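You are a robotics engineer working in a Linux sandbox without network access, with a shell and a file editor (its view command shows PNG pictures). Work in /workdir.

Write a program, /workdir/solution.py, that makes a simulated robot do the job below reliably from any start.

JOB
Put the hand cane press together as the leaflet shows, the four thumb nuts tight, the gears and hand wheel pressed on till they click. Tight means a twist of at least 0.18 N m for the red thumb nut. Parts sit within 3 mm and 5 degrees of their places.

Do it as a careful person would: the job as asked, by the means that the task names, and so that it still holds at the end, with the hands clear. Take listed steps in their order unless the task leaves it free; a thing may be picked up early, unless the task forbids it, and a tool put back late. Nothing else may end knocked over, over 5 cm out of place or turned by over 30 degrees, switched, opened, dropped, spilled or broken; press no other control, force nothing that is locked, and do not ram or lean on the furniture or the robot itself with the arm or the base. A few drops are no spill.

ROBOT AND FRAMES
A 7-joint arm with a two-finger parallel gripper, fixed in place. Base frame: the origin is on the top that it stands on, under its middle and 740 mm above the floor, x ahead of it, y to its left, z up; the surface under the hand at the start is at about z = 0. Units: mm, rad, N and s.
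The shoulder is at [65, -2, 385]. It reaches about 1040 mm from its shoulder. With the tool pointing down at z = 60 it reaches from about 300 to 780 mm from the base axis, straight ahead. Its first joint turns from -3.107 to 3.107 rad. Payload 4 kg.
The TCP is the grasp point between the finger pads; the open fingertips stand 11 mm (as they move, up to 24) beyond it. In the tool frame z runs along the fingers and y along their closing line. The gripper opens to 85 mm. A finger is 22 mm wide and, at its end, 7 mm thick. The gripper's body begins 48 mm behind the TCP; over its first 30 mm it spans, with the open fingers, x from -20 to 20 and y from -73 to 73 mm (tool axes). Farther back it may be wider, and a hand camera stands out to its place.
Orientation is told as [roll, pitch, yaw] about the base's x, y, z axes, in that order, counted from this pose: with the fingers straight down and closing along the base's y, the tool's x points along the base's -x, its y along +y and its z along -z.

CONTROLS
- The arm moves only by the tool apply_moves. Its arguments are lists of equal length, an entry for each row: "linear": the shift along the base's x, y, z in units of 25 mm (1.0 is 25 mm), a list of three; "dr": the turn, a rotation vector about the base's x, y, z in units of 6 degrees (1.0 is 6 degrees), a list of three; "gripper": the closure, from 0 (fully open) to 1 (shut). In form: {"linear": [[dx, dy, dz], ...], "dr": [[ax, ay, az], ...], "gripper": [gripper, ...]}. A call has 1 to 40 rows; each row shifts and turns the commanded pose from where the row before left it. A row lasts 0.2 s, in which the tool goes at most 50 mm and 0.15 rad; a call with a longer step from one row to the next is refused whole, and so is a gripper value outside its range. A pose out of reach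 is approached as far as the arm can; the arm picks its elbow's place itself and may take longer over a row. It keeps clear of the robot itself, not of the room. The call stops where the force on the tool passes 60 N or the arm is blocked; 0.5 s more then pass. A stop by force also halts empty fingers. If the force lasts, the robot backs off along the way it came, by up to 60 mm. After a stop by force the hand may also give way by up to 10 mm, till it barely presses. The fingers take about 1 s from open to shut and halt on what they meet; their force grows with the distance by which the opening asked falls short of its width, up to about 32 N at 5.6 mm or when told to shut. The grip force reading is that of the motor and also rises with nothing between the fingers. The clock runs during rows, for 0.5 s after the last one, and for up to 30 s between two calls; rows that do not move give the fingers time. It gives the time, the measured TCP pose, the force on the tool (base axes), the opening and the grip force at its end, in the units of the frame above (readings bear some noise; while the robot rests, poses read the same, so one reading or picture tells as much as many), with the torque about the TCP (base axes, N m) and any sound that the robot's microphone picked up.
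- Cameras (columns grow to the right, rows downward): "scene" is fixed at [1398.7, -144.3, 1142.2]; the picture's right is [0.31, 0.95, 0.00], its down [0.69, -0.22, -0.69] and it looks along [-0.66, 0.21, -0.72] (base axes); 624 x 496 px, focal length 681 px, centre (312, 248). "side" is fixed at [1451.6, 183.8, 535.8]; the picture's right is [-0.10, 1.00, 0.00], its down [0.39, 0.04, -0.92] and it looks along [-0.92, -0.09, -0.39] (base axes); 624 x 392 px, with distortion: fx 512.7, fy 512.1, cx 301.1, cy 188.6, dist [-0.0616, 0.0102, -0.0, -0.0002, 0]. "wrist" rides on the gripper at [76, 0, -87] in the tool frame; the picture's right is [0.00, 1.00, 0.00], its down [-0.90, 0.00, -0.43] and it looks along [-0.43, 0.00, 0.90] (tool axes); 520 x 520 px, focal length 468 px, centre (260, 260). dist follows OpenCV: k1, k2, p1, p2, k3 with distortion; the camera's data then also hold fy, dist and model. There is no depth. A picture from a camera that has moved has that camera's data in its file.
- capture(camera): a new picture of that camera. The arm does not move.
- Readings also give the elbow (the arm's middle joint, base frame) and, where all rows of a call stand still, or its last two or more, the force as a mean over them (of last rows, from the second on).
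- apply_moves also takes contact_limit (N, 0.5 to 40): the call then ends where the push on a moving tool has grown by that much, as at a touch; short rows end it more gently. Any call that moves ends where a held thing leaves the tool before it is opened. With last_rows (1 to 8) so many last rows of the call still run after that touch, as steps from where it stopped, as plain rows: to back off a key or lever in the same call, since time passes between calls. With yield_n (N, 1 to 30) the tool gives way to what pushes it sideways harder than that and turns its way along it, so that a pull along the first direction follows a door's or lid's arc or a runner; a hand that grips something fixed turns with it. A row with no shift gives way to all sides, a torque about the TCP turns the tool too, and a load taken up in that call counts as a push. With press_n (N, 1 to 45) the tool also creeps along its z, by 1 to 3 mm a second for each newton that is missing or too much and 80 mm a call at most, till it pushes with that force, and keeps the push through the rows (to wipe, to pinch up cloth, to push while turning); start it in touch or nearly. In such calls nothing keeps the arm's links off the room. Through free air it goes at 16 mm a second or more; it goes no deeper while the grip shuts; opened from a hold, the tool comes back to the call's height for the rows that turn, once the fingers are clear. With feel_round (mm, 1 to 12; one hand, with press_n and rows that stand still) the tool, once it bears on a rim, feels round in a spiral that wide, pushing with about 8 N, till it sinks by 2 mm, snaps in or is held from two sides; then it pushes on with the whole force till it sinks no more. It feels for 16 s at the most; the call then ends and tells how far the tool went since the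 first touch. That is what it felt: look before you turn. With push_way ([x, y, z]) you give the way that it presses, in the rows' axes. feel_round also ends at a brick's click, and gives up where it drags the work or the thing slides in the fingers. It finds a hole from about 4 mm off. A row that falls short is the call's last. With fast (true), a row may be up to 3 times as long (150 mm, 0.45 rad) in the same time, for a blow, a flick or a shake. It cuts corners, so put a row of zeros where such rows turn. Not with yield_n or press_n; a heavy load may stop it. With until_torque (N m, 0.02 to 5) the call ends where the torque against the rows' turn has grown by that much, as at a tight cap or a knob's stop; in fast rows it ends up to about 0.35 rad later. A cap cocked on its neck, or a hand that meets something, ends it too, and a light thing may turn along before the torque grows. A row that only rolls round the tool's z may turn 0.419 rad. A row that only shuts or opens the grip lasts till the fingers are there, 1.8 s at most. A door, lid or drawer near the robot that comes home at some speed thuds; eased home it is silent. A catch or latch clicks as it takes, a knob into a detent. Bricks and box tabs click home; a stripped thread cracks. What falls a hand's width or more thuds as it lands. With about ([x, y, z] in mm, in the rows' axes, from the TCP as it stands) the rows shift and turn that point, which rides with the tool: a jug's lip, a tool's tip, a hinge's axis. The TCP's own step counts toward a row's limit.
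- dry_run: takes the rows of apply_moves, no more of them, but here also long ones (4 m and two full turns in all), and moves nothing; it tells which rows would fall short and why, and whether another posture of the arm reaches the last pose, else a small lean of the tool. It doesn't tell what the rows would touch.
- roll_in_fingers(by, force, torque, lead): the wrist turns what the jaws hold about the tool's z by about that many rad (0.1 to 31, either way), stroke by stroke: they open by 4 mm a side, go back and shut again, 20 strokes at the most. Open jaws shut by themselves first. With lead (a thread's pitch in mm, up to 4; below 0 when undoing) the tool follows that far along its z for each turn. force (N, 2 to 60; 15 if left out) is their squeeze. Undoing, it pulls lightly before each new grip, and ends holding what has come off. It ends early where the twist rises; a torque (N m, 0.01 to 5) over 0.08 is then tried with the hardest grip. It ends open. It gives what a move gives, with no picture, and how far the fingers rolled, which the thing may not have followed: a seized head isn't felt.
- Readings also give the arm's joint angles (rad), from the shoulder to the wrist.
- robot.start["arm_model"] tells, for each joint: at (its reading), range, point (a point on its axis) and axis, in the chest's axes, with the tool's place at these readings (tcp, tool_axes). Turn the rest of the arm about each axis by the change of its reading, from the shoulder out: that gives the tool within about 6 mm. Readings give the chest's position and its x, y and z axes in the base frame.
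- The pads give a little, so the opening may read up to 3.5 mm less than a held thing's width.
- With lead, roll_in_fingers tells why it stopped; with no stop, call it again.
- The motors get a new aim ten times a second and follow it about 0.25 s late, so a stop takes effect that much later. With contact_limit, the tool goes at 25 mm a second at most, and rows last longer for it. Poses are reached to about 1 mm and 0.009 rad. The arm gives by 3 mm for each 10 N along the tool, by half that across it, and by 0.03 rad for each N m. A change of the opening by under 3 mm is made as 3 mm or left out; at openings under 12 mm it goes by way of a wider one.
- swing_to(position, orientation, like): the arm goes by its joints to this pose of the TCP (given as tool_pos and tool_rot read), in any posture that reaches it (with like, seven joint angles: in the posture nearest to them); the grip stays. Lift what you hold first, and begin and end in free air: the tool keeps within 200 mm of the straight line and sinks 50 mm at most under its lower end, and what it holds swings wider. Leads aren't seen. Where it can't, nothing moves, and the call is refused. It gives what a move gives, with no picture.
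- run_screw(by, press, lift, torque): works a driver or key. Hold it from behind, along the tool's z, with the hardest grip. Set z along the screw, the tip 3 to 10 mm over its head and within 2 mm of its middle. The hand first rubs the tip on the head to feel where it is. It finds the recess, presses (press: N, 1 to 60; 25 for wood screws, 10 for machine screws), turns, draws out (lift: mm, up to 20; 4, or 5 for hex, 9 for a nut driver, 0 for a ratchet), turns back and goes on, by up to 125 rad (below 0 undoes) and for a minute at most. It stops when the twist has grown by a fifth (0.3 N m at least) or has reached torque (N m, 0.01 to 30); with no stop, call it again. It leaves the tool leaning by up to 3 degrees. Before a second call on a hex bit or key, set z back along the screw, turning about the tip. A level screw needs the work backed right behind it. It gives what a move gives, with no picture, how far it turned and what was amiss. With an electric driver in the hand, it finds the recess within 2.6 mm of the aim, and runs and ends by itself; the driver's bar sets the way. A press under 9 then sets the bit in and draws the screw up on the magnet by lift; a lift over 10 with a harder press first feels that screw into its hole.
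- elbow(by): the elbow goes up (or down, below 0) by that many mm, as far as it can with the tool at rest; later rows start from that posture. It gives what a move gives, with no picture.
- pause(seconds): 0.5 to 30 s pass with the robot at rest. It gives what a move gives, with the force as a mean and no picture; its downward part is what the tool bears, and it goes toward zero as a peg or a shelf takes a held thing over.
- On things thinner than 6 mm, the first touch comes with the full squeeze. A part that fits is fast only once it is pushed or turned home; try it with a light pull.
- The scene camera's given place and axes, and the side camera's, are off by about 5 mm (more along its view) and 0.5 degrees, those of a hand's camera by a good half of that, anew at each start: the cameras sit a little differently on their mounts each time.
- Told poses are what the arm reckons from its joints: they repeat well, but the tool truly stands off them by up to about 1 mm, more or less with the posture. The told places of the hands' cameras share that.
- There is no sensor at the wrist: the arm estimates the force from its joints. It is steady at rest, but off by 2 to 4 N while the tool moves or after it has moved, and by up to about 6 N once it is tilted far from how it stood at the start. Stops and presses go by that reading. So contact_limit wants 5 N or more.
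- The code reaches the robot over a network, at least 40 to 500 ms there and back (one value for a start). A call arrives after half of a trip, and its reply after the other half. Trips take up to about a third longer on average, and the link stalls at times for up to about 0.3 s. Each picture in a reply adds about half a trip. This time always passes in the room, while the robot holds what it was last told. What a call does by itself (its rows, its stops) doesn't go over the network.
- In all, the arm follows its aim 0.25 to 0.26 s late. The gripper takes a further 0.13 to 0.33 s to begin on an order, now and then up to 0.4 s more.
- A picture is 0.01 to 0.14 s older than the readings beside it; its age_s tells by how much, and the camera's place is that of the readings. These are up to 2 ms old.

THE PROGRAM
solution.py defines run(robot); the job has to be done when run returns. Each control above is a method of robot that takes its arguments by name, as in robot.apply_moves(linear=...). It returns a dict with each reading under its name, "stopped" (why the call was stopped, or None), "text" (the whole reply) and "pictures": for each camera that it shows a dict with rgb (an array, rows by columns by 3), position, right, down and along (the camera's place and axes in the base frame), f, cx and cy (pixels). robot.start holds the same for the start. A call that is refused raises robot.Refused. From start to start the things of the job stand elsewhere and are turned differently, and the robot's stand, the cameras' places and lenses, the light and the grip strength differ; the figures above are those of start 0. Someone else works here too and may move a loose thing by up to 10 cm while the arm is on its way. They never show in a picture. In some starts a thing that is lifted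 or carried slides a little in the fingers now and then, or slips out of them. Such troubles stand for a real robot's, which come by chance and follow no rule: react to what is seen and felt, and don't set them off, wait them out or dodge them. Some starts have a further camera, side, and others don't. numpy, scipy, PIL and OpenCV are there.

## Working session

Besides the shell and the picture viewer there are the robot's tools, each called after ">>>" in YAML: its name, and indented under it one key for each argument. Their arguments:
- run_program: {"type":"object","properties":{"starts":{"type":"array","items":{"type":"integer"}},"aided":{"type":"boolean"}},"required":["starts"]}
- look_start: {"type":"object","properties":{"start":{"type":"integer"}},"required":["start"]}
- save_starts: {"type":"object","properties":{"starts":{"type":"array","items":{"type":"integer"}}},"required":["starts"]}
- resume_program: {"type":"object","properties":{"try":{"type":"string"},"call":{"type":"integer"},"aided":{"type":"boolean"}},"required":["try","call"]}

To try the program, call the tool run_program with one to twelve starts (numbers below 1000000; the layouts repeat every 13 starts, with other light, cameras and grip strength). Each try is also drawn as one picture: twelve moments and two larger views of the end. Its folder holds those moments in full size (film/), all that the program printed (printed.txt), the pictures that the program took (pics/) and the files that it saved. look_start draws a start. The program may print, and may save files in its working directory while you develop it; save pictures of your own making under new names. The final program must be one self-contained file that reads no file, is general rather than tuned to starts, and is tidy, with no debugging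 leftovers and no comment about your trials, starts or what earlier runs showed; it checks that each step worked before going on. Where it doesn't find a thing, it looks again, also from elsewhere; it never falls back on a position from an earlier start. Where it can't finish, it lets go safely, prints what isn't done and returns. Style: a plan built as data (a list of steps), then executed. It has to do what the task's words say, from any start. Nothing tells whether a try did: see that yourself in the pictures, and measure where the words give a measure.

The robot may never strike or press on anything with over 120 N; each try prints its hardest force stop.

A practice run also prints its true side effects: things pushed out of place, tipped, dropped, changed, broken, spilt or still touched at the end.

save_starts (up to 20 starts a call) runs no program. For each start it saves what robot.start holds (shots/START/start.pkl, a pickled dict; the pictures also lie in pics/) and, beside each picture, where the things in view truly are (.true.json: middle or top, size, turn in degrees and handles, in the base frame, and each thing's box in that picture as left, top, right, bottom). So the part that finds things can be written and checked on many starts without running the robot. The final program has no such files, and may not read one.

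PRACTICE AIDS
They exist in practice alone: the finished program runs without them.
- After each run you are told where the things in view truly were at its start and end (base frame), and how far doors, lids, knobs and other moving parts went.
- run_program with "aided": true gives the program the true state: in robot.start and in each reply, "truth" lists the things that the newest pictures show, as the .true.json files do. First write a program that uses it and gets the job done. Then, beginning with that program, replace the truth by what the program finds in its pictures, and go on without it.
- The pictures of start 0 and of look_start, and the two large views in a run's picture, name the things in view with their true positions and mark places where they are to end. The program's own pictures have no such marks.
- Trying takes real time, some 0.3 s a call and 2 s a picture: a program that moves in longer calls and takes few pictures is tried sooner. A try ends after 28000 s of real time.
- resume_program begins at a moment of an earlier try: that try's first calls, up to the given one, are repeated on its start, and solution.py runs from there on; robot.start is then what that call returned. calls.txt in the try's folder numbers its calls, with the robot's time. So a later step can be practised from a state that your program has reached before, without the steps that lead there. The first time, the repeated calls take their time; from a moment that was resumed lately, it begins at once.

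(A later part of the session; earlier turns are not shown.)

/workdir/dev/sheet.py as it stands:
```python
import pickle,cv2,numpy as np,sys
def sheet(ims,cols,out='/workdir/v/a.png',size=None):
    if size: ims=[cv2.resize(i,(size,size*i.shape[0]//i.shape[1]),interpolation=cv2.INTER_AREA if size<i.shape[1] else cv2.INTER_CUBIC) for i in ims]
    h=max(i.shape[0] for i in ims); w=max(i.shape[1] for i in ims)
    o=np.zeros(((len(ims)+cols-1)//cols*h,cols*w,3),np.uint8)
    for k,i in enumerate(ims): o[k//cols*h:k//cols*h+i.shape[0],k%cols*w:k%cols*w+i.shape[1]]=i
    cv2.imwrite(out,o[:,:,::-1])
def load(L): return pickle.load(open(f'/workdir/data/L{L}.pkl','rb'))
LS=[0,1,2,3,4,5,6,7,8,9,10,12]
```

```bash
cd /workdir && cat src/c_vision.py
```

```text
from b_parts import *  # part

# -------------------------------------------------------------------- vision


# How much a pixel is of each colour, from log(red / green), log(green / blue) and
# log(brightness), all taken against the table's colour, and from the edges around it.
TINTS = {
    "red": lambda rg, gb, light, busy: ramp(rg - 0.3 * np.maximum(gb, 0), 0.25, 0.5),
    "green": lambda rg, gb, light, busy: ramp(rg, -0.15, -0.3) * ramp(gb, -0.14, -0.04),
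    "blue": lambda rg, gb, light, busy: ramp(rg, -0.08, -0.18) * ramp(gb, -0.1, -0.18),
    "brass": lambda rg, gb, light, busy: ramp(gb, 0.33, 0.5) * ramp(rg, -0.05, 0.05) * ramp(rg - 0.3 * gb, 0.4, 0.25),
    "wood": lambda rg, gb, light, busy: (ramp(gb, 0.07, 0.15) * ramp(gb, 0.5, 0.36) * ramp(rg, 0.0, 0.06)
                                         * ramp(rg, 0.35, 0.25) * ramp(light, -0.9, -0.6)),
    "black": lambda rg, gb, light, busy: ramp(light, -0.4, -0.8) * ramp(abs(rg), 0.25, 0.15) * ramp(gb, 0.3, 0.18),
    "white": lambda rg, gb, light, busy: (ramp(light, -1.0, -0.65) * ramp(gb, 0.17, 0.09) * ramp(abs(rg), 0.14, 0.08)
                                          * np.maximum(0.2 + 0.6 * busy, ramp(light - cv2.blur(np.maximum(light, -0.15), (81, 81)), 0.08, 0.2))),
    "steel": lambda rg, gb, light, busy: (ramp(gb, 0.12, 0.04) * ramp(gb, -0.24, -0.16) * ramp(abs(rg), 0.2, 0.12)
                                          * (0.2 + 0.4 * busy + 0.4 * ramp(rg + gb, -0.03, -0.09))),
    "print": lambda rg, gb, light, busy: busy * ramp(gb, 0.2, 0.1) * ramp(light, -1.2, -0.6),
}


def tone_of(light):
    """Light on a scale on which the camera's grain is alike in dark and bright places."""
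    return 16 * np.sqrt(light + 6)


class View:
    """One picture with its camera, and maps of its edges and colours."""

    def __init__(self, picture, mount=np.eye(4), hand=None, white=None):
        axes = Rotation.from_matrix(np.c_[picture["right"], picture["down"], picture["along"]]).as_matrix()
        self.told = pose(picture["position"], axes)
        self.camera = self.told @ mount
        self.hand = hand
        self.focal = picture["f"]
        self.centre = np.array([picture["cx"], picture["cy"]]) - 0.5
        self.rgb = np.asarray(picture["rgb"], np.float32)
        self.size = np.array(self.rgb.shape[1::-1])
        self.light = cv2.GaussianBlur(self.rgb, (0, 0), 0.7)
        self.white = self.usual_white() if white is None else white
        self.maps = {}

    def usual_white(self):
        """A first guess at the table's colour: that of the bright and plain pixels within the arm's reach."""
        uv = np.mgrid[0:self.size[0]:4, 0:self.size[1]:4].reshape(2, -1).T
        near = uv[norm(self.ground(uv, 0)[:, :2], axis=1) < 900]
        colours = self.rgb[near[:, 1], near[:, 0]] if len(near) > 100 else self.rgb.reshape(-1, 3)
        bright = colours[colours[:, 2] >= np.percentile(colours[:, 2], 70)]
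        return np.median(bright, 0)

    def kept(self, key, make):
        if key not in self.maps:
            self.maps[key] = make()
        return self.maps[key]

    def tint(self, colour):
        """How much each pixel is of a colour, from 0 to 1."""
        def make():
            r, g, b = np.log((cv2.GaussianBlur(self.rgb, (0, 0), 0.8) + 8) / (self.white + 8)).transpose(2, 0, 1)
            return np.float32(TINTS[colour](r - g, g - b, g, self.busy()))
        return self.kept(colour, make)

    def slopes(self):
        """The strength of the edges across each of eight directions."""
        def make():
            du, dv = (cv2.Sobel(tone_of(self.light), -1, *way, scale=0.125) for way in ((1, 0), (0, 1)))
            uu, uv, vv = (du * du).sum(2), (du * dv).sum(2), (dv * dv).sum(2)
            strength, way = np.sqrt(uu + vv), np.arctan2(2 * uv, uu - vv)
            strength = ramp(strength / (strength + 8), 0.2, 0.8)
            return np.float32([strength * np.maximum(np.cos(way - k * math.pi / 4), 0) ** 1.5 for k in range(8)])
        return self.kept("slopes", make)

    def busy(self):
        """How near each pixel is to edges, from 0 to 1."""
        return self.kept("busy", lambda: ramp(cv2.GaussianBlur(self.slopes().max(0), (0, 0), 5), 0.02, 0.12))

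    def grain(self, slack):
        """The edge maps, spread by so many pixels, with less worth where edges run every way."""
        def make():
            disc = cv2.getStructuringElement(cv2.MORPH_ELLIPSE, (2 * slack + 1,) * 2)
            maps = np.array([cv2.GaussianBlur(cv2.dilate(m, disc), (0, 0), 0.6 * slack) for m in self.slopes()])
            return maps - 0.5 * maps.mean(0)
        return self.kept(slack, make)

    def cells(self, uv):
        """The rows and columns nearest to places in the picture."""
        uv = np.clip(uv + 0.5, 0, self.size - 1).astype(np.intp)
        return uv[..., 1], uv[..., 0]

    @property
    def eye(self):
        return self.camera[:3, 3]

    def pixels(self, points):
        q = carry(inverse(self.camera), points)
        return q[..., :2] / np.maximum(q[..., 2:], 1) * self.focal + self.centre

    def ground(self, pixels, height):
        """Where the rays through the pixels meet a level plane."""
        rays = np.c_[(np.reshape(pixels, (-1, 2)) - self.centre) / self.focal, np.ones(np.size(pixels) // 2)]
        rays = rays @ self.camera[:3, :3].T
        return self.eye + rays * ((height - self.eye[2]) / np.minimum(rays[:, 2:], -0.05))

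    def shows(self, points, others=(), border=4):
        """Which points are in the picture and not hidden by the hand or by other bodies."""
        uv = self.pixels(points)
        seen = ((uv > border) & (uv < self.size - 1 - border)).all(1)
        for body in [*others, *filter(None, [self.hand])]:
            if seen.any() and body.may_block(points[seen], self.eye):
                local = inverse(body.T)
                seen[seen] = ~body.kind.shape.blocks(carry(local, points[seen]), carry(local, self.eye))
        return seen

    def edge_peaks(self, uv, normals, reach):
        """Offsets and strengths of the edges that cross lines of so many pixels either way."""
        steps = np.arange(-reach - 1, reach + 1.01, 0.5)
        profile = 0
        for aside in (-1.5, 0, 1.5):
            line = uv[:, None] + normals[:, None] * steps[:, None] + normals[:, None, ::-1] * (-aside, aside)
            profile = profile + cv2.remap(self.light, line.astype(np.float32), None, cv2.INTER_LINEAR,
                                          borderMode=cv2.BORDER_REPLICATE) / 3
        slope = norm(profile[:, 2:] - profile[:, :-2], axis=2)
        before, here, after = slope[:, :-2], slope[:, 1:-1], slope[:, 2:]
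        tone = tone_of(profile)
        contrast = norm(tone[:, 3:-1] - tone[:, 1:-3], axis=2)
        peak = (here >= before) & (here > after) & (contrast > 2)
        finer = 0.25 * (after - before) / np.maximum(2 * here - after - before, 1e-6)
        return steps[2:-2] + np.where(peak, finer, 0), np.where(peak, contrast / (contrast + 10), 0)

    def edge_points(self, shape, T, others=(), most=600):
        """The edge points that should show: their indices, their places in the camera's axes,
        the outward normals of their planes of sight, and which of them are on the outline."""
        local = inverse(self.camera) @ T
        k, outline = shape.seen_from(inverse(local)[:3, 3])
        q = carry(local, shape.points[k])
        planes = np.cross(q, shape.tangents[k] @ local[:3, :3].T)
        planes[(planes @ local[:3, :3] * shape.faces[k].sum(1)).sum(1) < 0] *= -1
        width = norm(planes[:, :2], axis=1)
        keep = np.flatnonzero((width > 0.25 * q[:, 2]) & self.shows(carry(T, shape.lifted[k]), others))
        if len(keep) > most:
            keep = keep[np.linspace(0, len(keep) - 1, most).astype(int)]
        return k[keep], q[keep], planes[keep] / width[keep, None], outline[keep]


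class Body:
    """A thing of some kind at a pose."""

    def __init__(self, kind, T, rating=0.0):
        self.kind, self.T, self.rating = kind, T, rating

    @property
    def middle(self):
        return carry(self.T, self.kind.shape.middle)

    def may_block(self, points, eye, margin=0.0):
        rays, to_middle = points - eye, self.middle - eye
        nearest = rays * np.clip(rays @ to_middle / (rays ** 2).sum(1), 0, 1)[:, None]
        return (norm(nearest - to_middle, axis=1) < self.kind.shape.radius + margin).any()


def fit(shape, guess, views, spread, reaches=(8, 5, 3, 2), others=(), mount_spread=None):
    """The pose near a guess at which the shape's edges lie on those of the pictures, and that pose
    as each picture has it (the arm tells a camera's place to about a millimetre only).

    spread is a square root of the guess's covariance, in the shape's own axes. With mount_spread the
    camera's place on the hand is fitted too, and the views are changed to match.
    """
    T, count = guess, len(views)
    slips = np.zeros((count, 3))
    slack = [0.001 if count == 1 else 0.2 + 0.002 * norm(view.eye - guess[:3, 3]) for view in views]
    sigmas = np.r_[np.ones(6), np.full(6, 1e-6) if mount_spread is None else mount_spread, np.repeat(slack, 3)]
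    trust = np.diag(sigmas ** -2.0)
    trust[:6, :6] = np.linalg.inv(spread @ spread.T)
    for reach in reaches:
        rows = []
        for n, view in enumerate(views):
            k, q, planes, _ = view.edge_points(shape, pose(slips[n]) @ T, others)
            if len(k) > 5:
                slope = planes * view.focal / q[:, 2:]
                own = slope @ (inverse(view.camera) @ T)[:3, :3]
                jacobian = np.c_[own, np.cross(shape.points[k], own), -slope, -np.cross(q, slope), np.zeros((len(k), 3 * count))]
                jacobian[:, 12 + 3 * n:15 + 3 * n] = slope @ view.camera[:3, :3].T
                found = view.edge_peaks(q[:, :2] / q[:, 2:] * view.focal + view.centre, planes[:, :2], reach)
                rows.append((jacobian, *found, np.full((len(k), 1), min(0.5, 60 / len(k)))))
        if not rows:
            break
        jacobian, places, strengths, weights = (np.vstack(part) for part in zip(*rows))
        remount = np.zeros(6) if mount_spread is None else offset(views[0].camera, views[0].told)
        pull = trust @ np.r_[offset(T, guess), remount, -slips.ravel()]
        step = np.zeros(len(pull))
        for blur in np.geomspace(reach / 2, max(reach / 5, 0.6), 6):
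            votes = strengths * np.exp(-0.5 * ((places - (jacobian @ step)[:, None]) / blur) ** 2)
            total = votes.sum(1)
            weighted = jacobian * (weights[:, 0] * total / (total + 0.15) / blur ** 2)[:, None]
            step = np.linalg.solve(weighted.T @ jacobian + trust,
                                   weighted.T @ ((votes * places).sum(1) / (total + 1e-9)) + pull)
        T = nudge(T, step[:6])
        slips += step[12:].reshape(-1, 3)
        if mount_spread is not None:
            for view in views:
                view.camera = nudge(view.camera, step[6:12])
    return T, [pose(slip) @ T for slip in slips]


def spread_of(T, shifts, turns, centre=(0, 0, 0), axes=np.eye(3)):
    """Leeway along and about the given axes (base frame), through a point of the shape, as fit takes it."""
    local = T[:3, :3].T @ axes
    lever = np.cross(centre, local.T).T
    return np.block([[local * shifts, lever * turns], [np.zeros((3, 3)), local * turns]])


def rate(kind, poses, views, others=()):
    """How well the pictures bear out a thing at its pose in each: about 1 if it is there, under 0.5 if not."""
    shape = kind.shape
    total, weight = 0.0, 0.0
    for T, view in zip(poses, views):
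        k, q, planes, outline = view.edge_points(shape, T, others)
        filling = carry(T, shape.filling)
        filling = filling[view.shows(filling, others)]
        if len(k) < 12 or len(filling) < 5 or not outline.any():
            continue
        uv, normals, scale = q[:, :2] / q[:, 2:] * view.focal + view.centre, planes[:, :2], view.focal / q[:, 2].mean()
        places, strengths = view.edge_peaks(uv, normals, 3)
        near = np.exp(-0.5 * (places / max(0.9, 0.45 * scale)) ** 2)
        edges = np.average((ramp(strengths, 0.1, 0.5) * near).max(1), weights=1 + outline)
        tint = view.tint(kind.colour)
        around = (uv + normals * (3 + scale))[outline]
        colour = tint[view.cells(view.pixels(filling))].mean() - 0.6 * tint[view.cells(around)].mean()
        share = len(filling) / len(shape.filling)
        total += share * (0.8 * edges + 0.5 * colour)
        weight += share
    return total / max(weight, 0.3 if len(views) == 1 else 1.25)


def beyond_boards(points, boards):
    """How far outside the nearest board each point is; below 0 over a board."""
    beyond = np.full(len(points), 1e4)
    for board in boards:
        beyond = np.minimum(beyond, (abs(carry(inverse(board.T), points)[:, :2]) - BOARD_HALF).max(1))
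    return beyond


def floor_height(points, boards):
    return BOARD_TOP * (beyond_boards(points, boards) < 0)


def rise(shape, T, boards, moves=np.zeros((1, 1, 3))):
    """How far a shape has to rise, after each of the moves, to just touch the table or a board."""
    points = carry(T, shape.points)
    points = points[points[:, 2] < points[:, 2].min() + BOARD_TOP]
    points = points[np.argsort(points[:, 2])][::1 + len(points) // 60] + moves
    return (floor_height(points.reshape(-1, 3), boards).reshape(len(moves), -1) - points[..., 2]).max(1)


def downhill(place, radius, boards):
    """The level directions in which a thing at a place could lean off a board's edge."""
    ways = []
    for board in boards:
        local = carry(inverse(board.T), place)[:2]
        beyond = abs(local) - BOARD_HALF
        if beyond.max() < radius + 5:
            ways += [board.T[:3, k] * np.sign(local[k]) for k in (0, 1) if beyond[k] > -8]
    return ways + [unit(sum(ways))] if len(ways) == 2 else ways


def seeds(kind, views, centre, span, others, boards):
    """Places around a centre where the pictures show the kind's colour, the likeliest first."""
    step = max(3.0, kind.shape.radius / 12)
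    line = np.arange(-span, span + 1, step)
    grid = np.stack(np.meshgrid(line + centre[0], line + centre[1], [np.ptp(kind.shape.corners[:, 2]) / 2 + 5]), -1).reshape(-1, 3)
    heat, weight = np.zeros(len(grid)), np.full(len(grid), 0.05)
    for view in views:
        seen = view.shows(grid)
        tint = view.tint(kind.colour)[view.cells(view.pixels(grid))] * seen
        lit = np.flatnonzero(tint > 0.05)
        if len(lit):
            taken = lit[~view.shows(view.ground(view.pixels(grid[lit]), 0), others)]
            tint[taken], seen[taken] = 0, False
        heat += tint
        weight += 0.15 + 0.85 * seen
    heat = (heat / weight).reshape(len(line), -1) ** 1.5
    heat = sum(share * cv2.GaussianBlur(heat, (0, 0), size * kind.shape.radius / step) for share, size in ((1, 0.3), (-0.8, 1)))
    width = 2 * round(0.4 * kind.shape.radius / step) + 1
    peaks = np.flatnonzero((heat == cv2.dilate(heat, np.ones((width, width)))) & (heat > 0.04))
    nearness = ramp(beyond_boards(grid[peaks], boards), 120, -10)
    return grid[peaks[np.argsort(-heat.ravel()[peaks] * (0.15 + nearness ** 2))]]


def ways_to_lie(kind, place, boards):
    leans = [spin(np.cross(Z, way), tilt) for way in downhill(place, kind.shape.radius, boards) for tilt in kind.tilts]
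    return kind.rests + [lean @ rest for lean in leans for rest in kind.rests if kind is not NUT or rest[2, 2] > 0.99]


def scan(kind, views, seed, turns, others, boards, keep=5):
    """Of the given turns and the places near a seed, the few that match the pictures best."""
    shape = kind.shape
    step = max(2.0, shape.radius / 16)
    line = np.arange(-8, 9) * step
    moves = np.stack(np.meshgrid(line, line, [0]), -1).reshape(-1, 1, 3)
    near = [[body for body in others if body.may_block(seed[None], view.eye, shape.radius)] for view in views]
    on_edge = abs(beyond_boards(seed[None], boards)[0]) < shape.radius + line[-1]
    guesses = []
    for turn in turns:
        T = pose(seed) @ turn @ pose(-shape.middle)
        T = shift(z=rise(shape, T, boards)[0]) @ T
        if on_edge:
            moves[:, 0, 2] = rise(shape, T, boards, moves * (1, 1, 0))
        score, weight = np.zeros(len(moves)), 0.0
        for view, blockers in zip(views, near):
            filling = carry(T, shape.filling[:30])
            filling = filling[view.shows(filling, blockers)]
            if len(filling) < 6:
                continue
            k, q, planes, outline = view.edge_points(shape, T, blockers, most=70)
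            if outline.sum() < 5:
                continue
            slack = max(1, round(0.7 * step * view.focal / q[:, 2].mean()))
            way = np.rint(np.arctan2(planes[:, 1], planes[:, 0]) * 8 / math.pi).astype(int) % 8
            uv = view.pixels(carry(T, shape.points[k]) + moves)
            tint = view.tint(kind.colour)
            score += len(filling) / 30 * (
                view.grain(slack)[(way, *view.cells(uv))].mean(1)
                + 0.5 * tint[view.cells(view.pixels(filling + moves))].mean(1)
                - 0.4 * tint[view.cells(uv[:, outline] + planes[outline, :2] * (2 + 1.5 * slack))].mean(1))
            weight += len(filling) / 30
        guesses.append((score.max() / max(weight, 1.5), pose(moves[score.argmax(), 0]) @ T))
    guesses.sort(key=lambda guess: -guess[0])
    usual = [guess for guess in guesses[keep:] if guess[1][2, 2] > 0.8]
    return [T for _, T in guesses[:keep] + usual[:2]]


def reaches_for(error, place, views):
    """Ever shorter ranges, in pixels, in which to seek the edges of a thing that is known to so many mm."""
    first = np.clip(max(error * view.focal / norm(place - view.eye) for view in views), 4, 24)
    return np.rint(np.geomspace(first, 2, 2 + round(2 * math.log(first / 2))))


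def refine(kind, guess, views, others, boards):
    """A body fitted to the pictures from a rough guess; it lies level unless it is on a board's edge."""
    shape = kind.shape
    middle = carry(guess, shape.middle)
    leans = kind.tilts and (abs(guess[2, :3]).max() < 0.98 or downhill(middle, shape.radius, boards))
    tilt = 0.15 if leans else 0.3 / shape.radius
    spread = spread_of(guess, [shape.radius / 4, shape.radius / 4, 3 if leans else 1.5], [tilt, tilt, 0.2], shape.middle)
    T, poses = fit(shape, guess, views, spread, reaches_for(max(3.5, shape.radius / 14), middle, views), others)
    return Body(kind, T, rate(kind, poses, views, others))


def candidates(kind, views, centre, span, others, boards, count, turns):
    """Bodies fitted at one seed after another, till enough of them are sure."""
    found, sure = [], []
    for k, seed in enumerate(seeds(kind, views, centre, span, others, boards)[:count + 14]):
        if len(sure) >= count and k > count:
            break
        guesses = scan(kind, views, seed, turns(kind, seed, boards), others, boards)
        best = max((refine(kind, T, views, others, boards) for T in guesses), key=lambda body: body.rating)
        found.append(best)
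        if best.rating > 0.85 and not any(overlap(best, body) for body in sure):
            sure.append(best)
    return found


def overlap(one, other):
    """Whether two bodies claim the same room."""
    small, large = sorted((one, other), key=lambda body: body.kind.shape.radius)
    points = carry(inverse(large.T) @ small.T, small.kind.shape.filling)
    corners = large.kind.shape.corners
    return ((points > corners.min(0)) & (points < corners.max(0))).all(1).mean() > 0.25


def search(wanted, views, centre, span, others=(), boards=(), least=0.55, turns=ways_to_lie):
    """The things that the pictures show around a centre, the surest first; wanted tells how many of each kind."""
    found = [body for kind, count in wanted.items()
             for body in candidates(kind, views, centre, span, others, boards, count, turns)]
    best = []
    for body in sorted(found, key=lambda body: -body.rating):
        room = sum(other.kind is body.kind for other in best) < wanted[body.kind]
        if room and body.rating > least and not any(overlap(body, other) for other in best):
            best.append(body)
    return best
```

```bash
cd /workdir && cat src/e_world.py && cat dev/t_survey.py && cat dev/vis.py && cat solution.py
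```

```text
from d_arm import *  # part

# ---------------------------------------------------------------------- grips


class Grip(NamedTuple):
    """A way to hold a part: the tool's pose in the part's axes, and the part's width there."""
    T: np.ndarray
    width: float
    cost: float
    mounts: bool


def grips(point, across, width, toward, depth, angles=(0,), cost=0.0, mounts=True):
    """Grips that close along a line through a point, with the fingertips so far beyond that point."""
    found = []
    for angle, side in itertools.product(angles, SIDES):
        along = carry(spin(across, angle * RAD), toward)
        T = pose(point, np.c_[np.cross(side * across, along), side * across, along]) @ shift(z=depth - fingertip(width))
        found.append(Grip(T, width, cost + abs(angle) / 25, mounts))
    return found


def block_grips(kind, bite):
    """Grips on a block: from above across its thickness to mount it, and from all round to turn it over."""
    shape = kind.shape
    size = np.ptp(shape.corners, axis=0)
    found = []
    for top in {tuple(twin[:3, 2].round()) for twin in kind.twins}:
        point = shape.middle + np.array(top) * (size[2] / 2 - bite / 2)
        found += grips(point, X, size[0], -np.array(top), bite / 2, (0, -10, 10, -20, 20, -30, 30))
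    for k in np.flatnonzero(size < 60):
        across, toward = np.eye(3)[k], np.eye(3)[k - 1]
        for angle, depth in itertools.product(range(0, 360, 15), (0, 5)):
            along = carry(spin(across, angle * RAD), toward)
            reach = min(size / np.maximum(2 * abs(along), 1e-6))
            found += grips(shape.middle - along * max(0, reach - 16), across, size[k], along, depth,
                           cost=1.5 - depth / 10, mounts=False)
    return found


def nut_grips():
    found = []
    for turn in round_about(Z, 24)[:12]:
        across = carry(turn, Y)
        found += grips(10 * Z, across, 24.6, -Z, 5.5)
        for angle in (*range(15, 180, 15), 180, *range(-15, -180, -15)):
            found += grips(11 * Z, across, 24.6, carry(spin(across, angle * RAD), -Z), 3, cost=1, mounts=False)
    return found


def gear_grips():
    return [grip for turn in round_about(X, 2 * TEETH) for side in SIDES for grip in
            grips(2 * side * X, carry(turn, Y), 48.8, carry(turn @ spin(Y, side * 35 * RAD), -Z), 6, (0, -10, 10, -20, 20))]


def roller_grips(balance):
    return [grip for turn in round_about(X, 24) for grip in
            grips(balance * X, carry(turn, Y), 43.6, carry(turn, -Z), 11, (0, -10, 10, -20, 20, -30, 30))]


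LEANS = (0, -12, 12, -24, 24, -36, 36)
GRIPS = {
    PAN: [grip for s in SIDES for grip in grips((0, s * 64.5, 18), X, 20.8, -Z, 7, LEANS)],
    SIEVE: [grip for s in SIDES for grip in grips((0, s * 47, 15), X, 21.4, -Z, 4.5, LEANS)],
    BRONZE: block_grips(BRONZE, 10), WHITE: block_grips(WHITE, 18), BLACK: block_grips(BLACK, 11),
    YOKE: block_grips(YOKE, 8.5), NUT: nut_grips(),
    GROOVED: roller_grips(1.5), FLUTED: roller_grips(3.5),
    BRASS_GEAR: gear_grips(), BLACK_GEAR: gear_grips(),
    WHEEL: [grip for angle in range(-45, 46, 9) for turn in (0, -15, 15, -30, 30) for grip in
            grips((19.5 + max(0, -angle) / 5, 0, 49.7), carry(spin(X, turn * RAD), Y), 14.8,
                  carry(spin(X, turn * RAD) @ spin(Y, angle * RAD), -Z), 8, cost=abs(angle) / 40 + abs(turn) / 20)],
}


# ---------------------------------------------------------------------- table


def apart(one, other, cap):
    """The distance between two bodies, or cap if that is less."""
    if norm(one.middle - other.middle) > one.kind.shape.radius + other.kind.shape.radius + cap:
        return cap
    between = inverse(one.T) @ other.T
    cap = one.kind.shape.distance(carry(between, other.kind.shape.points), cap)
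    return other.kind.shape.distance(carry(inverse(between), one.kind.shape.points), cap)


class Table:
    """What is known to stand on the table. Until it has been surveyed, all below the level counts as taken."""

    def __init__(self):
        self.level = 280.0
        self.frame = None
        self.boards, self.fixtures, self.loose = [], [], []
        self.seated = {}

    def press(self):
        """The frame and the parts seated in it."""
        return [self.frame, *(Body(body.kind, self.frame.T @ body.T) for body in self.seated.values())] if self.frame else []

    def bodies(self, but=None):
        return [body for body in self.press() + self.fixtures + self.loose if body is not but]

    def room(self, movers, but=None, cap=30.0):
        """The least distance from the moving bodies to anything else, or cap if that is less."""
        cap = min(cap, *(carry(mover.T, mover.kind.shape.corners)[:, 2].min() - self.level for mover in movers))
        for mover, body in itertools.product(movers, self.boards + self.bodies(but)):
            if cap > 0:
                cap = apart(mover, body, cap)
        return cap

    def room_at(self, points, cap):
        return min([cap] + [body.kind.shape.distance(carry(inverse(body.T), points), cap) for body in self.bodies()])

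    def free_spots(self, part):
        """Places on the boards where a part can be set down, the roomiest first."""
        radius = part.kind.shape.radius
        others = np.vstack([carry(body.T, body.kind.shape.points[::4]) for body in self.bodies(part)])
        spots = []
        for board in self.boards:
            axes = [np.linspace(-half, half, 7) for half in BOARD_HALF - radius - 12]
            spots += list(carry(board.T, [(x, y, BOARD_TOP) for x, y in itertools.product(*axes)]))
        free = [norm(others[:, :2] - spot[:2], axis=1).min() - radius for spot in spots]
        worth = [min(room, 70) - 0.15 * abs(norm(spot[:2]) - 520) - 0.03 * norm(spot - part.middle)
                 for spot, room in zip(spots, free)]
        return [spots[k] for k in np.argsort(worth)[::-1] if free[k] > 12]
import sys; sys.path.insert(0,'/workdir/dev')
from vis import *
M=pickle.load(open('/workdir/data/mounts.pkl','rb'))
def views(L):
    d=load(L); T=M[L][1]; vs=[mkview(s,M[L][0]) for s in d['shots']]
    ring=carry(T,np.c_[np.array(circle(150,count=200)),np.zeros(200)])
    w=np.median(np.vstack([v.rgb[v.cells(v.pixels(ring[v.shows(ring)]))] for v in vs if v.name[0]=='f']),0)
    for v in vs: v.white=w
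    return d,T,vs
ORDER=[(WHEEL,1),(PAN,1),(SIEVE,1),(FLUTED,1),(GROOVED,1),(YOKE,2),(BRASS_GEAR,1),(BLACK_GEAR,1),(BLACK,2),(BRONZE,2),(NUT,4),(WHITE,2)]
if __name__=='__main__':
  ims=[]; res={}
  for L in (map(int,sys.argv[1:]) if len(sys.argv)>1 else LS):
    d,T,vs=views(L); t=time.time(); fr=Body(FRAME,T)
    sv=[v for v in vs if v.name[0] in 'b']
    boards=search({BOARD:2},sv,T[:3,3],500,[fr]); bs=[fr]; r=[[round(float(b.rating),2) for b in boards]]
    for g in ((WHEEL,),(PAN,SIEVE),(FLUTED,GROOVED),(YOKE,),(BRASS_GEAR,BRONZE),(BLACK_GEAR,BLACK),(NUT,),(WHITE,)):
      F=search({k:dict(ORDER)[k] for k in g},sv,T[:3,3],520,bs,boards); bs+=F
      for k in g:
        f=[b for b in F if b.kind is k]
        r.append(k.name[:5]+' '+' '.join(f'{b.rating*100:.0f}' for b in f)+('' if len(f)==dict(ORDER)[k] else ' !!MISS'))
        for t_ in d['truth']:
            if k.name in t_['name'] and f:
                b=min(f,key=lambda b:norm(b.middle-t_['centre'])); e=norm(b.middle-t_['centre']); tl=math.degrees(math.acos(min(1,abs(b.T[2,2]))))
                if e>4.5 or abs(tl-t_['tilt'])>5 and 'roller' not in k.name: r[-1]+=f' !!{e:.0f}mm {tl:.0f}v{t_["tilt"]}'
    print(L,*r,round(time.time()-t),sep=' | ',flush=True); ims+=[draw(v,bs+boards,size=480) for v in sv]
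    pickle.dump(([(b.kind.name,b.T) for b in bs],[b.T for b in boards]),open(f'/workdir/data/found{L}.pkl','wb'))
  sheet(ims[:12],4)
import sys,pickle,time
sys.path[:0]=['/workdir/src','/workdir/dev']
from c_vision import *
from sheet import *
import d_arm
def toolT(o): return pose(o["tool_pos"], Rotation.from_euler("xyz", o["tool_rot"]).as_matrix() @ d_arm.TOOL_DOWN)
def mkview(s,mount=np.eye(4)):
    v=View(s['pic'],mount,Body(d_arm.fingers(round(s['o']['finger_gap'])),toolT(s['o']))); v.name=s.get('name'); return v
def draw(v,bodies,crop=None,size=440,gamma=0.8,others=()):
    P=[v.pixels(carry(b.T,b.kind.shape.points[v.edge_points(b.kind.shape,b.T,others,most=3000)[0]])) for b in bodies]
    if crop is None: M=np.array([[size/v.size[0],0,0],[0,size/v.size[0],0]]); W=(size,int(size*v.size[1]/v.size[0]))
    else:
        q=np.clip(v.pixels(carry(crop.T,crop.kind.shape.corners)),0,v.size); c=(q.min(0)+q.max(0))/2; sc=size/((q.max(0)-q.min(0)).max()+24)
        M=np.array([[sc,0,size/2-sc*c[0]],[0,sc,size/2-sc*c[1]]]); W=(size,size)
    im=cv2.warpAffine((255*(v.rgb/255)**gamma).astype(np.uint8),M,W,flags=cv2.INTER_CUBIC)
    for p in P:
        for u,w in np.round(p@M[:,:2].T+M[:,2]).astype(int):
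            if 0<=u<W[0] and 0<=w<W[1]: im[w:w+(2 if crop else 1),u:u+(2 if crop else 1)]=(0,255,255)
    return im
def eul(T): return np.r_[T[:3,3].round(1),np.degrees(Rotation.from_matrix(T[:3,:3]).as_euler('xyz')).round(1)]
np.set_printoptions(suppress=True,linewidth=160)
import sys,pickle,time; sys.path.insert(0,'/workdir/src')
from d_arm import *
def run(robot):
    t0=time.time()
    a=Arm(robot); tr=robot.start['truth']
    print('roll',round(a.posture(a.now)[2],2),a.reply['joint angles'][6])
    rs=[t for t in tr if 'grooved' in t['name']][0]; fr=tr[0]
    TT=shift(*rs['centre'][:2])@spin(Z,(rs['yaw']-90)*RAD)
    shots=[]; log=[]
    def travel(G):
        S=a.aim; h=max(S[2,3],G[2,3],310)
        A=shift(0,0,h-S[2,3])@S; B=shift(0,0,h-G[2,3])@G
        pa,pb=A[:2,3]-a.column,B[:2,3]-a.column
        a0=math.atan2(pa[1],pa[0]); a1=math.atan2(pb[1],pb[0])
        pl=[np.r_[a.column+(norm(pa)*(1-s)+norm(pb)*s)*np.array([math.cos(a0+(a1-a0)*s),math.sin(a0+(a1-a0)*s)]),h] for s in np.linspace(0,1,7)[1:]]
        st=a.follow(a.in_steps([S,A]+a.sweep(A,B,pl)+[G],45)+[G])
        e=norm(a.now[:3,3]-G[:3,3]); ps=a.posture(G)
        log.append((st,round(e,1),np.round(ps[:3],2).tolist(),a.reply['joint angles']))
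        if st or e>3: print('travel',log[-1]); a.aim=a.now
        return ps
    def look(name,target,dist,azs,els=(64.4,)):
        best=None
        for az,c in azs:
          for el in els:
            for back in (0,12,25):
                al=np.array([math.cos(az)*math.cos(el*RAD),math.sin(az)*math.cos(el*RAD),-math.sin(el*RAD)])
                r=np.array([-math.sin(az),math.cos(az),0]); C=pose(target-al*dist,np.c_[r,np.cross(al,r),al])
                out=unit(np.r_[target[:2],0]); C=about(target,[spin(np.cross(out,Z),back*RAD)])[0]@C
                G=C@inverse(LENS); k=a.strain(G)+c+back/15+abs(el-64.4)/20
                if best is None or k<best[0]: best=(k,G)
        if best[0]>50: print(name,'none'); return
        ps=travel(best[1]); o=robot.capture(camera='wrist')
        shots.append(dict(name=name,pic=o['pictures']['wrist'],o={k:v for k,v in a.reply.items() if k not in('pictures','truth')},ps=ps))
    def rel(t,*d): z=math.atan2(t[1],t[0]); return [(z+(x+e)*RAD,abs(e)/40) for x in d for e in (0,-20,20,-40,40)]
    b1=carry(TT,[-560,-65,10]); b2=carry(TT,[10,-45,10])
    if robot.start['tool_pos'][2]>0:
        F=np.array(fr['centre'],float)
        for n,t in (('b1',b1),('b2',b2)):
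            look(n+'a',t,470,rel(t,60)); look(n+'b',t,470,rel(t,-60))
        for k,d in enumerate((-100,180,100)): look(f'f{k}',F,330,rel(F,d))
        seen=set()
        for t in tr[1:]:
            if (t['tilt']>5 and t['tilt']!=90) or t['name'] not in seen or ('white' in t['name'] and t['foot_top_z'][0]<4):
                seen.add(t['name']); c=np.array(t['centre'],float)
                look('p',c,260 if max(t['size'])>90 else 200,rel(c,90,-90,180))
    pickle.dump(dict(shots=shots,truth=tr,start={k:v for k,v in robot.start.items()}),open('shots.pkl','wb'))
    open('log.txt','w').write('\n'.join(map(str,log)))
```

```bash
cd /workdir && ls runs runs/004_start1/pics | head -60 && cat dev/sheet.py dev/mont.py dev/par.sh dev/t_cal.py && python -c "
import pickle
d=pickle.load(open('data/L0.pkl','rb'))
for t in d['truth']: print({k:v for k,v in t.items() if k not in ('box',)})
print(d['start'].keys()); print(d['start']['pictures'].keys())
"
```

```text
runs:
002_start1
003_start1
004_start1
005_start10
006_start0
007_start3
008_start10
010_start13
010_start20
011_start14
011_start15
011_start16
011_start17
011_start18
011_start19
011_start21
011_start22
011_start23
011_start25

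runs/004_start1/pics:
000_scene.json
000_scene.png
000_side.json
000_side.png
000_wrist.json
000_wrist.png
004_wrist.json
004_wrist.png
006_wrist.json
006_wrist.png
008_wrist.json
008_wrist.png
011_wrist.json
011_wrist.png
013_wrist.json
013_wrist.png
015_wrist.json
015_wrist.png
018_wrist.json
018_wrist.png
020_wrist.json
020_wrist.png
022_wrist.json
022_wrist.png
import pickle,cv2,numpy as np,sys
def sheet(ims,cols,out='/workdir/v/a.png',size=None):
    if size: ims=[cv2.resize(i,(size,size*i.shape[0]//i.shape[1]),interpolation=cv2.INTER_AREA if size<i.shape[1] else cv2.INTER_CUBIC) for i in ims]
    h=max(i.shape[0] for i in ims); w=max(i.shape[1] for i in ims)
    o=np.zeros(((len(ims)+cols-1)//cols*h,cols*w,3),np.uint8)
    for k,i in enumerate(ims): o[k//cols*h:k//cols*h+i.shape[0],k%cols*w:k%cols*w+i.shape[1]]=i
    cv2.imwrite(out,o[:,:,::-1])
def load(L): return pickle.load(open(f'/workdir/data/L{L}.pkl','rb'))
LS=[0,1,2,3,4,5,6,7,8,9,10,12]
import sys,cv2,numpy as np
def mont(files,cols,out,scale=1,rot=False,crop=None,label=True):
    ims=[]
    for f in files:
        i=cv2.imread(f)
        if crop: i=i[crop[1]:crop[3],crop[0]:crop[2]]
        if rot: i=i[::-1,::-1]
        i=cv2.resize(i,None,fx=scale,fy=scale,interpolation=cv2.INTER_CUBIC if scale>1 else cv2.INTER_AREA)
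        if label: cv2.putText(i,f.split('/')[-1][:-4],(3,12),0,0.45,(0,255,255),1)
        ims.append(i)
    h=max(i.shape[0] for i in ims); w=max(i.shape[1] for i in ims)
    rows=(len(ims)+cols-1)//cols
    o=np.zeros((rows*h,cols*w,3),np.uint8)
    for k,i in enumerate(ims): o[k//cols*h:k//cols*h+i.shape[0],k%cols*w:k%cols*w+i.shape[1]]=i
    cv2.imwrite(out,o)
if __name__=='__main__':
    import argparse
    p=argparse.ArgumentParser(); p.add_argument('f',nargs='+'); p.add_argument('-c',type=int,default=3); p.add_argument('-s',type=float,default=1); p.add_argument('-r',action='store_true'); p.add_argument('-o',default='/workdir/v/a.png'); p.add_argument('--crop')
    a=p.parse_args(); mont(a.f,a.c,a.o,a.s,a.r,[int(x) for x in a.crop.split(',')] if a.crop else None)
export OMP_NUM_THREADS=1 OPENBLAS_NUM_THREADS=1; python3 $1 6 7 8 9 10 12 > /tmp/o2 2>&1 & python3 $1 0 1 2 3 4 5; wait; cat /tmp/o2
import sys; sys.path.insert(0,'/workdir/dev')
from t_survey import *
out={}
for L in LS:
    d,T,vs=views(L); pts=carry(T,FRAME.shape.filling); vs=[v for v in vs if v.shows(pts).mean()>.25]; G=shift(z=-T[2,3])@T
    T,P=fit(FRAME.shape,G,vs,spread_of(G,[10,10,.1],[.001,.001,.1]),(7,5,3,2,2),mount_spread=[3,3,5,.005,.005,.005])
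    out[L]=(inverse(vs[0].told)@vs[0].camera,T)
pickle.dump(out,open('/workdir/data/mounts.pkl','wb'))
{'name': 'green cane press frame', 'centre': [498.0, 237.0, 95.0], 'size': [190.0, 170.0, 190.0], 'yaw': -107.0, 'tilt': 0, 'foot_top_z': [0.0, 190.0]}
{'name': 'steel juice pan', 'centre': [708.0, -159.0, 20.0], 'size': [102.0, 136.0, 24.0], 'yaw': 64.0, 'tilt': 0, 'foot_top_z': [8.0, 32.0]}
{'name': 'pulp sieve', 'centre': [561.0, -38.0, 19.0], 'size': [102.0, 104.0, 21.0], 'yaw': 135.0, 'tilt': 0, 'foot_top_z': [8.0, 29.0]}
{'name': 'bronze bearing', 'centre': [771.0, -71.0, 18.0], 'size': [22.0, 38.0, 20.0], 'yaw': 135.0, 'tilt': 0, 'foot_top_z': [8.0, 28.0]}
{'name': 'white spacer bearing', 'centre': [732.0, -32.0, 31.0], 'size': [22.0, 38.0, 46.0], 'yaw': 135.0, 'tilt': 0, 'foot_top_z': [8.0, 54.0]}
{'name': 'black pressure bearing', 'centre': [693.0, 7.0, 27.0], 'size': [22.0, 38.0, 37.0], 'yaw': 135.0, 'tilt': 0, 'foot_top_z': [8.0, 45.0]}
{'name': 'green yoke', 'centre': [680.0, 69.0, 14.0], 'size': [22.0, 80.0, 11.0], 'yaw': 135.0, 'tilt': 0, 'foot_top_z': [8.0, 19.0]}
{'name': 'bronze bearing', 'centre': [609.0, 122.0, 14.0], 'size': [22.0, 38.0, 20.0], 'yaw': -69.0, 'tilt': 24, 'foot_top_z': [0.0, 27.0]}
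{'name': 'white spacer bearing', 'centre': [785.0, 21.0, 31.0], 'size': [22.0, 38.0, 46.0], 'yaw': 135.0, 'tilt': 0, 'foot_top_z': [8.0, 54.0]}
{'name': 'black pressure bearing', 'centre': [763.0, 77.0, 27.0], 'size': [22.0, 38.0, 37.0], 'yaw': 30.0, 'tilt': 0, 'foot_top_z': [8.0, 45.0]}
{'name': 'green yoke', 'centre': [710.0, 180.0, 6.0], 'size': [22.0, 80.0, 11.0], 'yaw': -131.0, 'tilt': 0, 'foot_top_z': [0.0, 11.0]}
{'name': 'grooved short roller', 'centre': [228.0, 345.0, 30.0], 'size': [44.0, 44.0, 172.0], 'yaw': -136.0, 'tilt': 90, 'foot_top_z': [8.0, 52.0]}
{'name': 'fluted long roller', 'centre': [167.0, 299.0, 30.0], 'size': [44.0, 44.0, 193.0], 'yaw': -134.0, 'tilt': 90, 'foot_top_z': [8.0, 52.0]}
{'name': 'red thumb nut', 'centre': [255.0, 417.0, 16.0], 'size': [26.0, 26.0, 15.0], 'yaw': -111.0, 'tilt': 0, 'foot_top_z': [8.0, 23.0]}
{'name': 'red thumb nut', 'centre': [410.0, 376.0, 16.0], 'size': [26.0, 26.0, 15.0], 'yaw': -24.0, 'tilt': 0, 'foot_top_z': [8.0, 23.0]}
{'name': 'red thumb nut', 'centre': [347.0, 534.0, 11.0], 'size': [26.0, 26.0, 15.0], 'yaw': 180.0, 'tilt': 44, 'foot_top_z': [-6.0, 29.0]}
dict_keys(['stopped', 'text', 'clock', 'tool_pos', 'tool_rot', 'ft_force', 'ft_torque', 'finger_gap', 'finger_force', 'joint angles', 'elbow', 'chest position', 'chest axes', 'truth', 'pictures', 'arm_model'])
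dict_keys(['scene', 'wrist', 'side'])
```

View /workdir/start0/pics/000_scene.png

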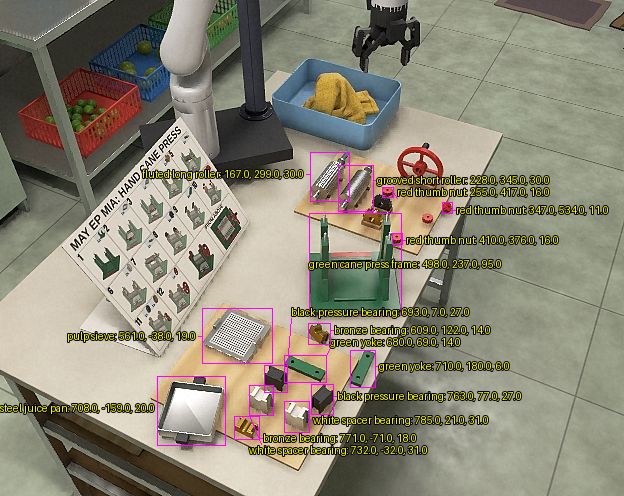

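```bash
cd /workdir && python dev/mont.py runs/004_start1/pics/0{04,06,08,11,13,15}_wrist.png -c 3 -o v/a.png && python dev/mont.py $(for i in 0 1 2 3 4 5 6 7 8 9 10 12; do ls shots/$i/pics/*scene.png; done) -c 4 -s 0.75 -o v/b.png
```

```text
(no output)
```

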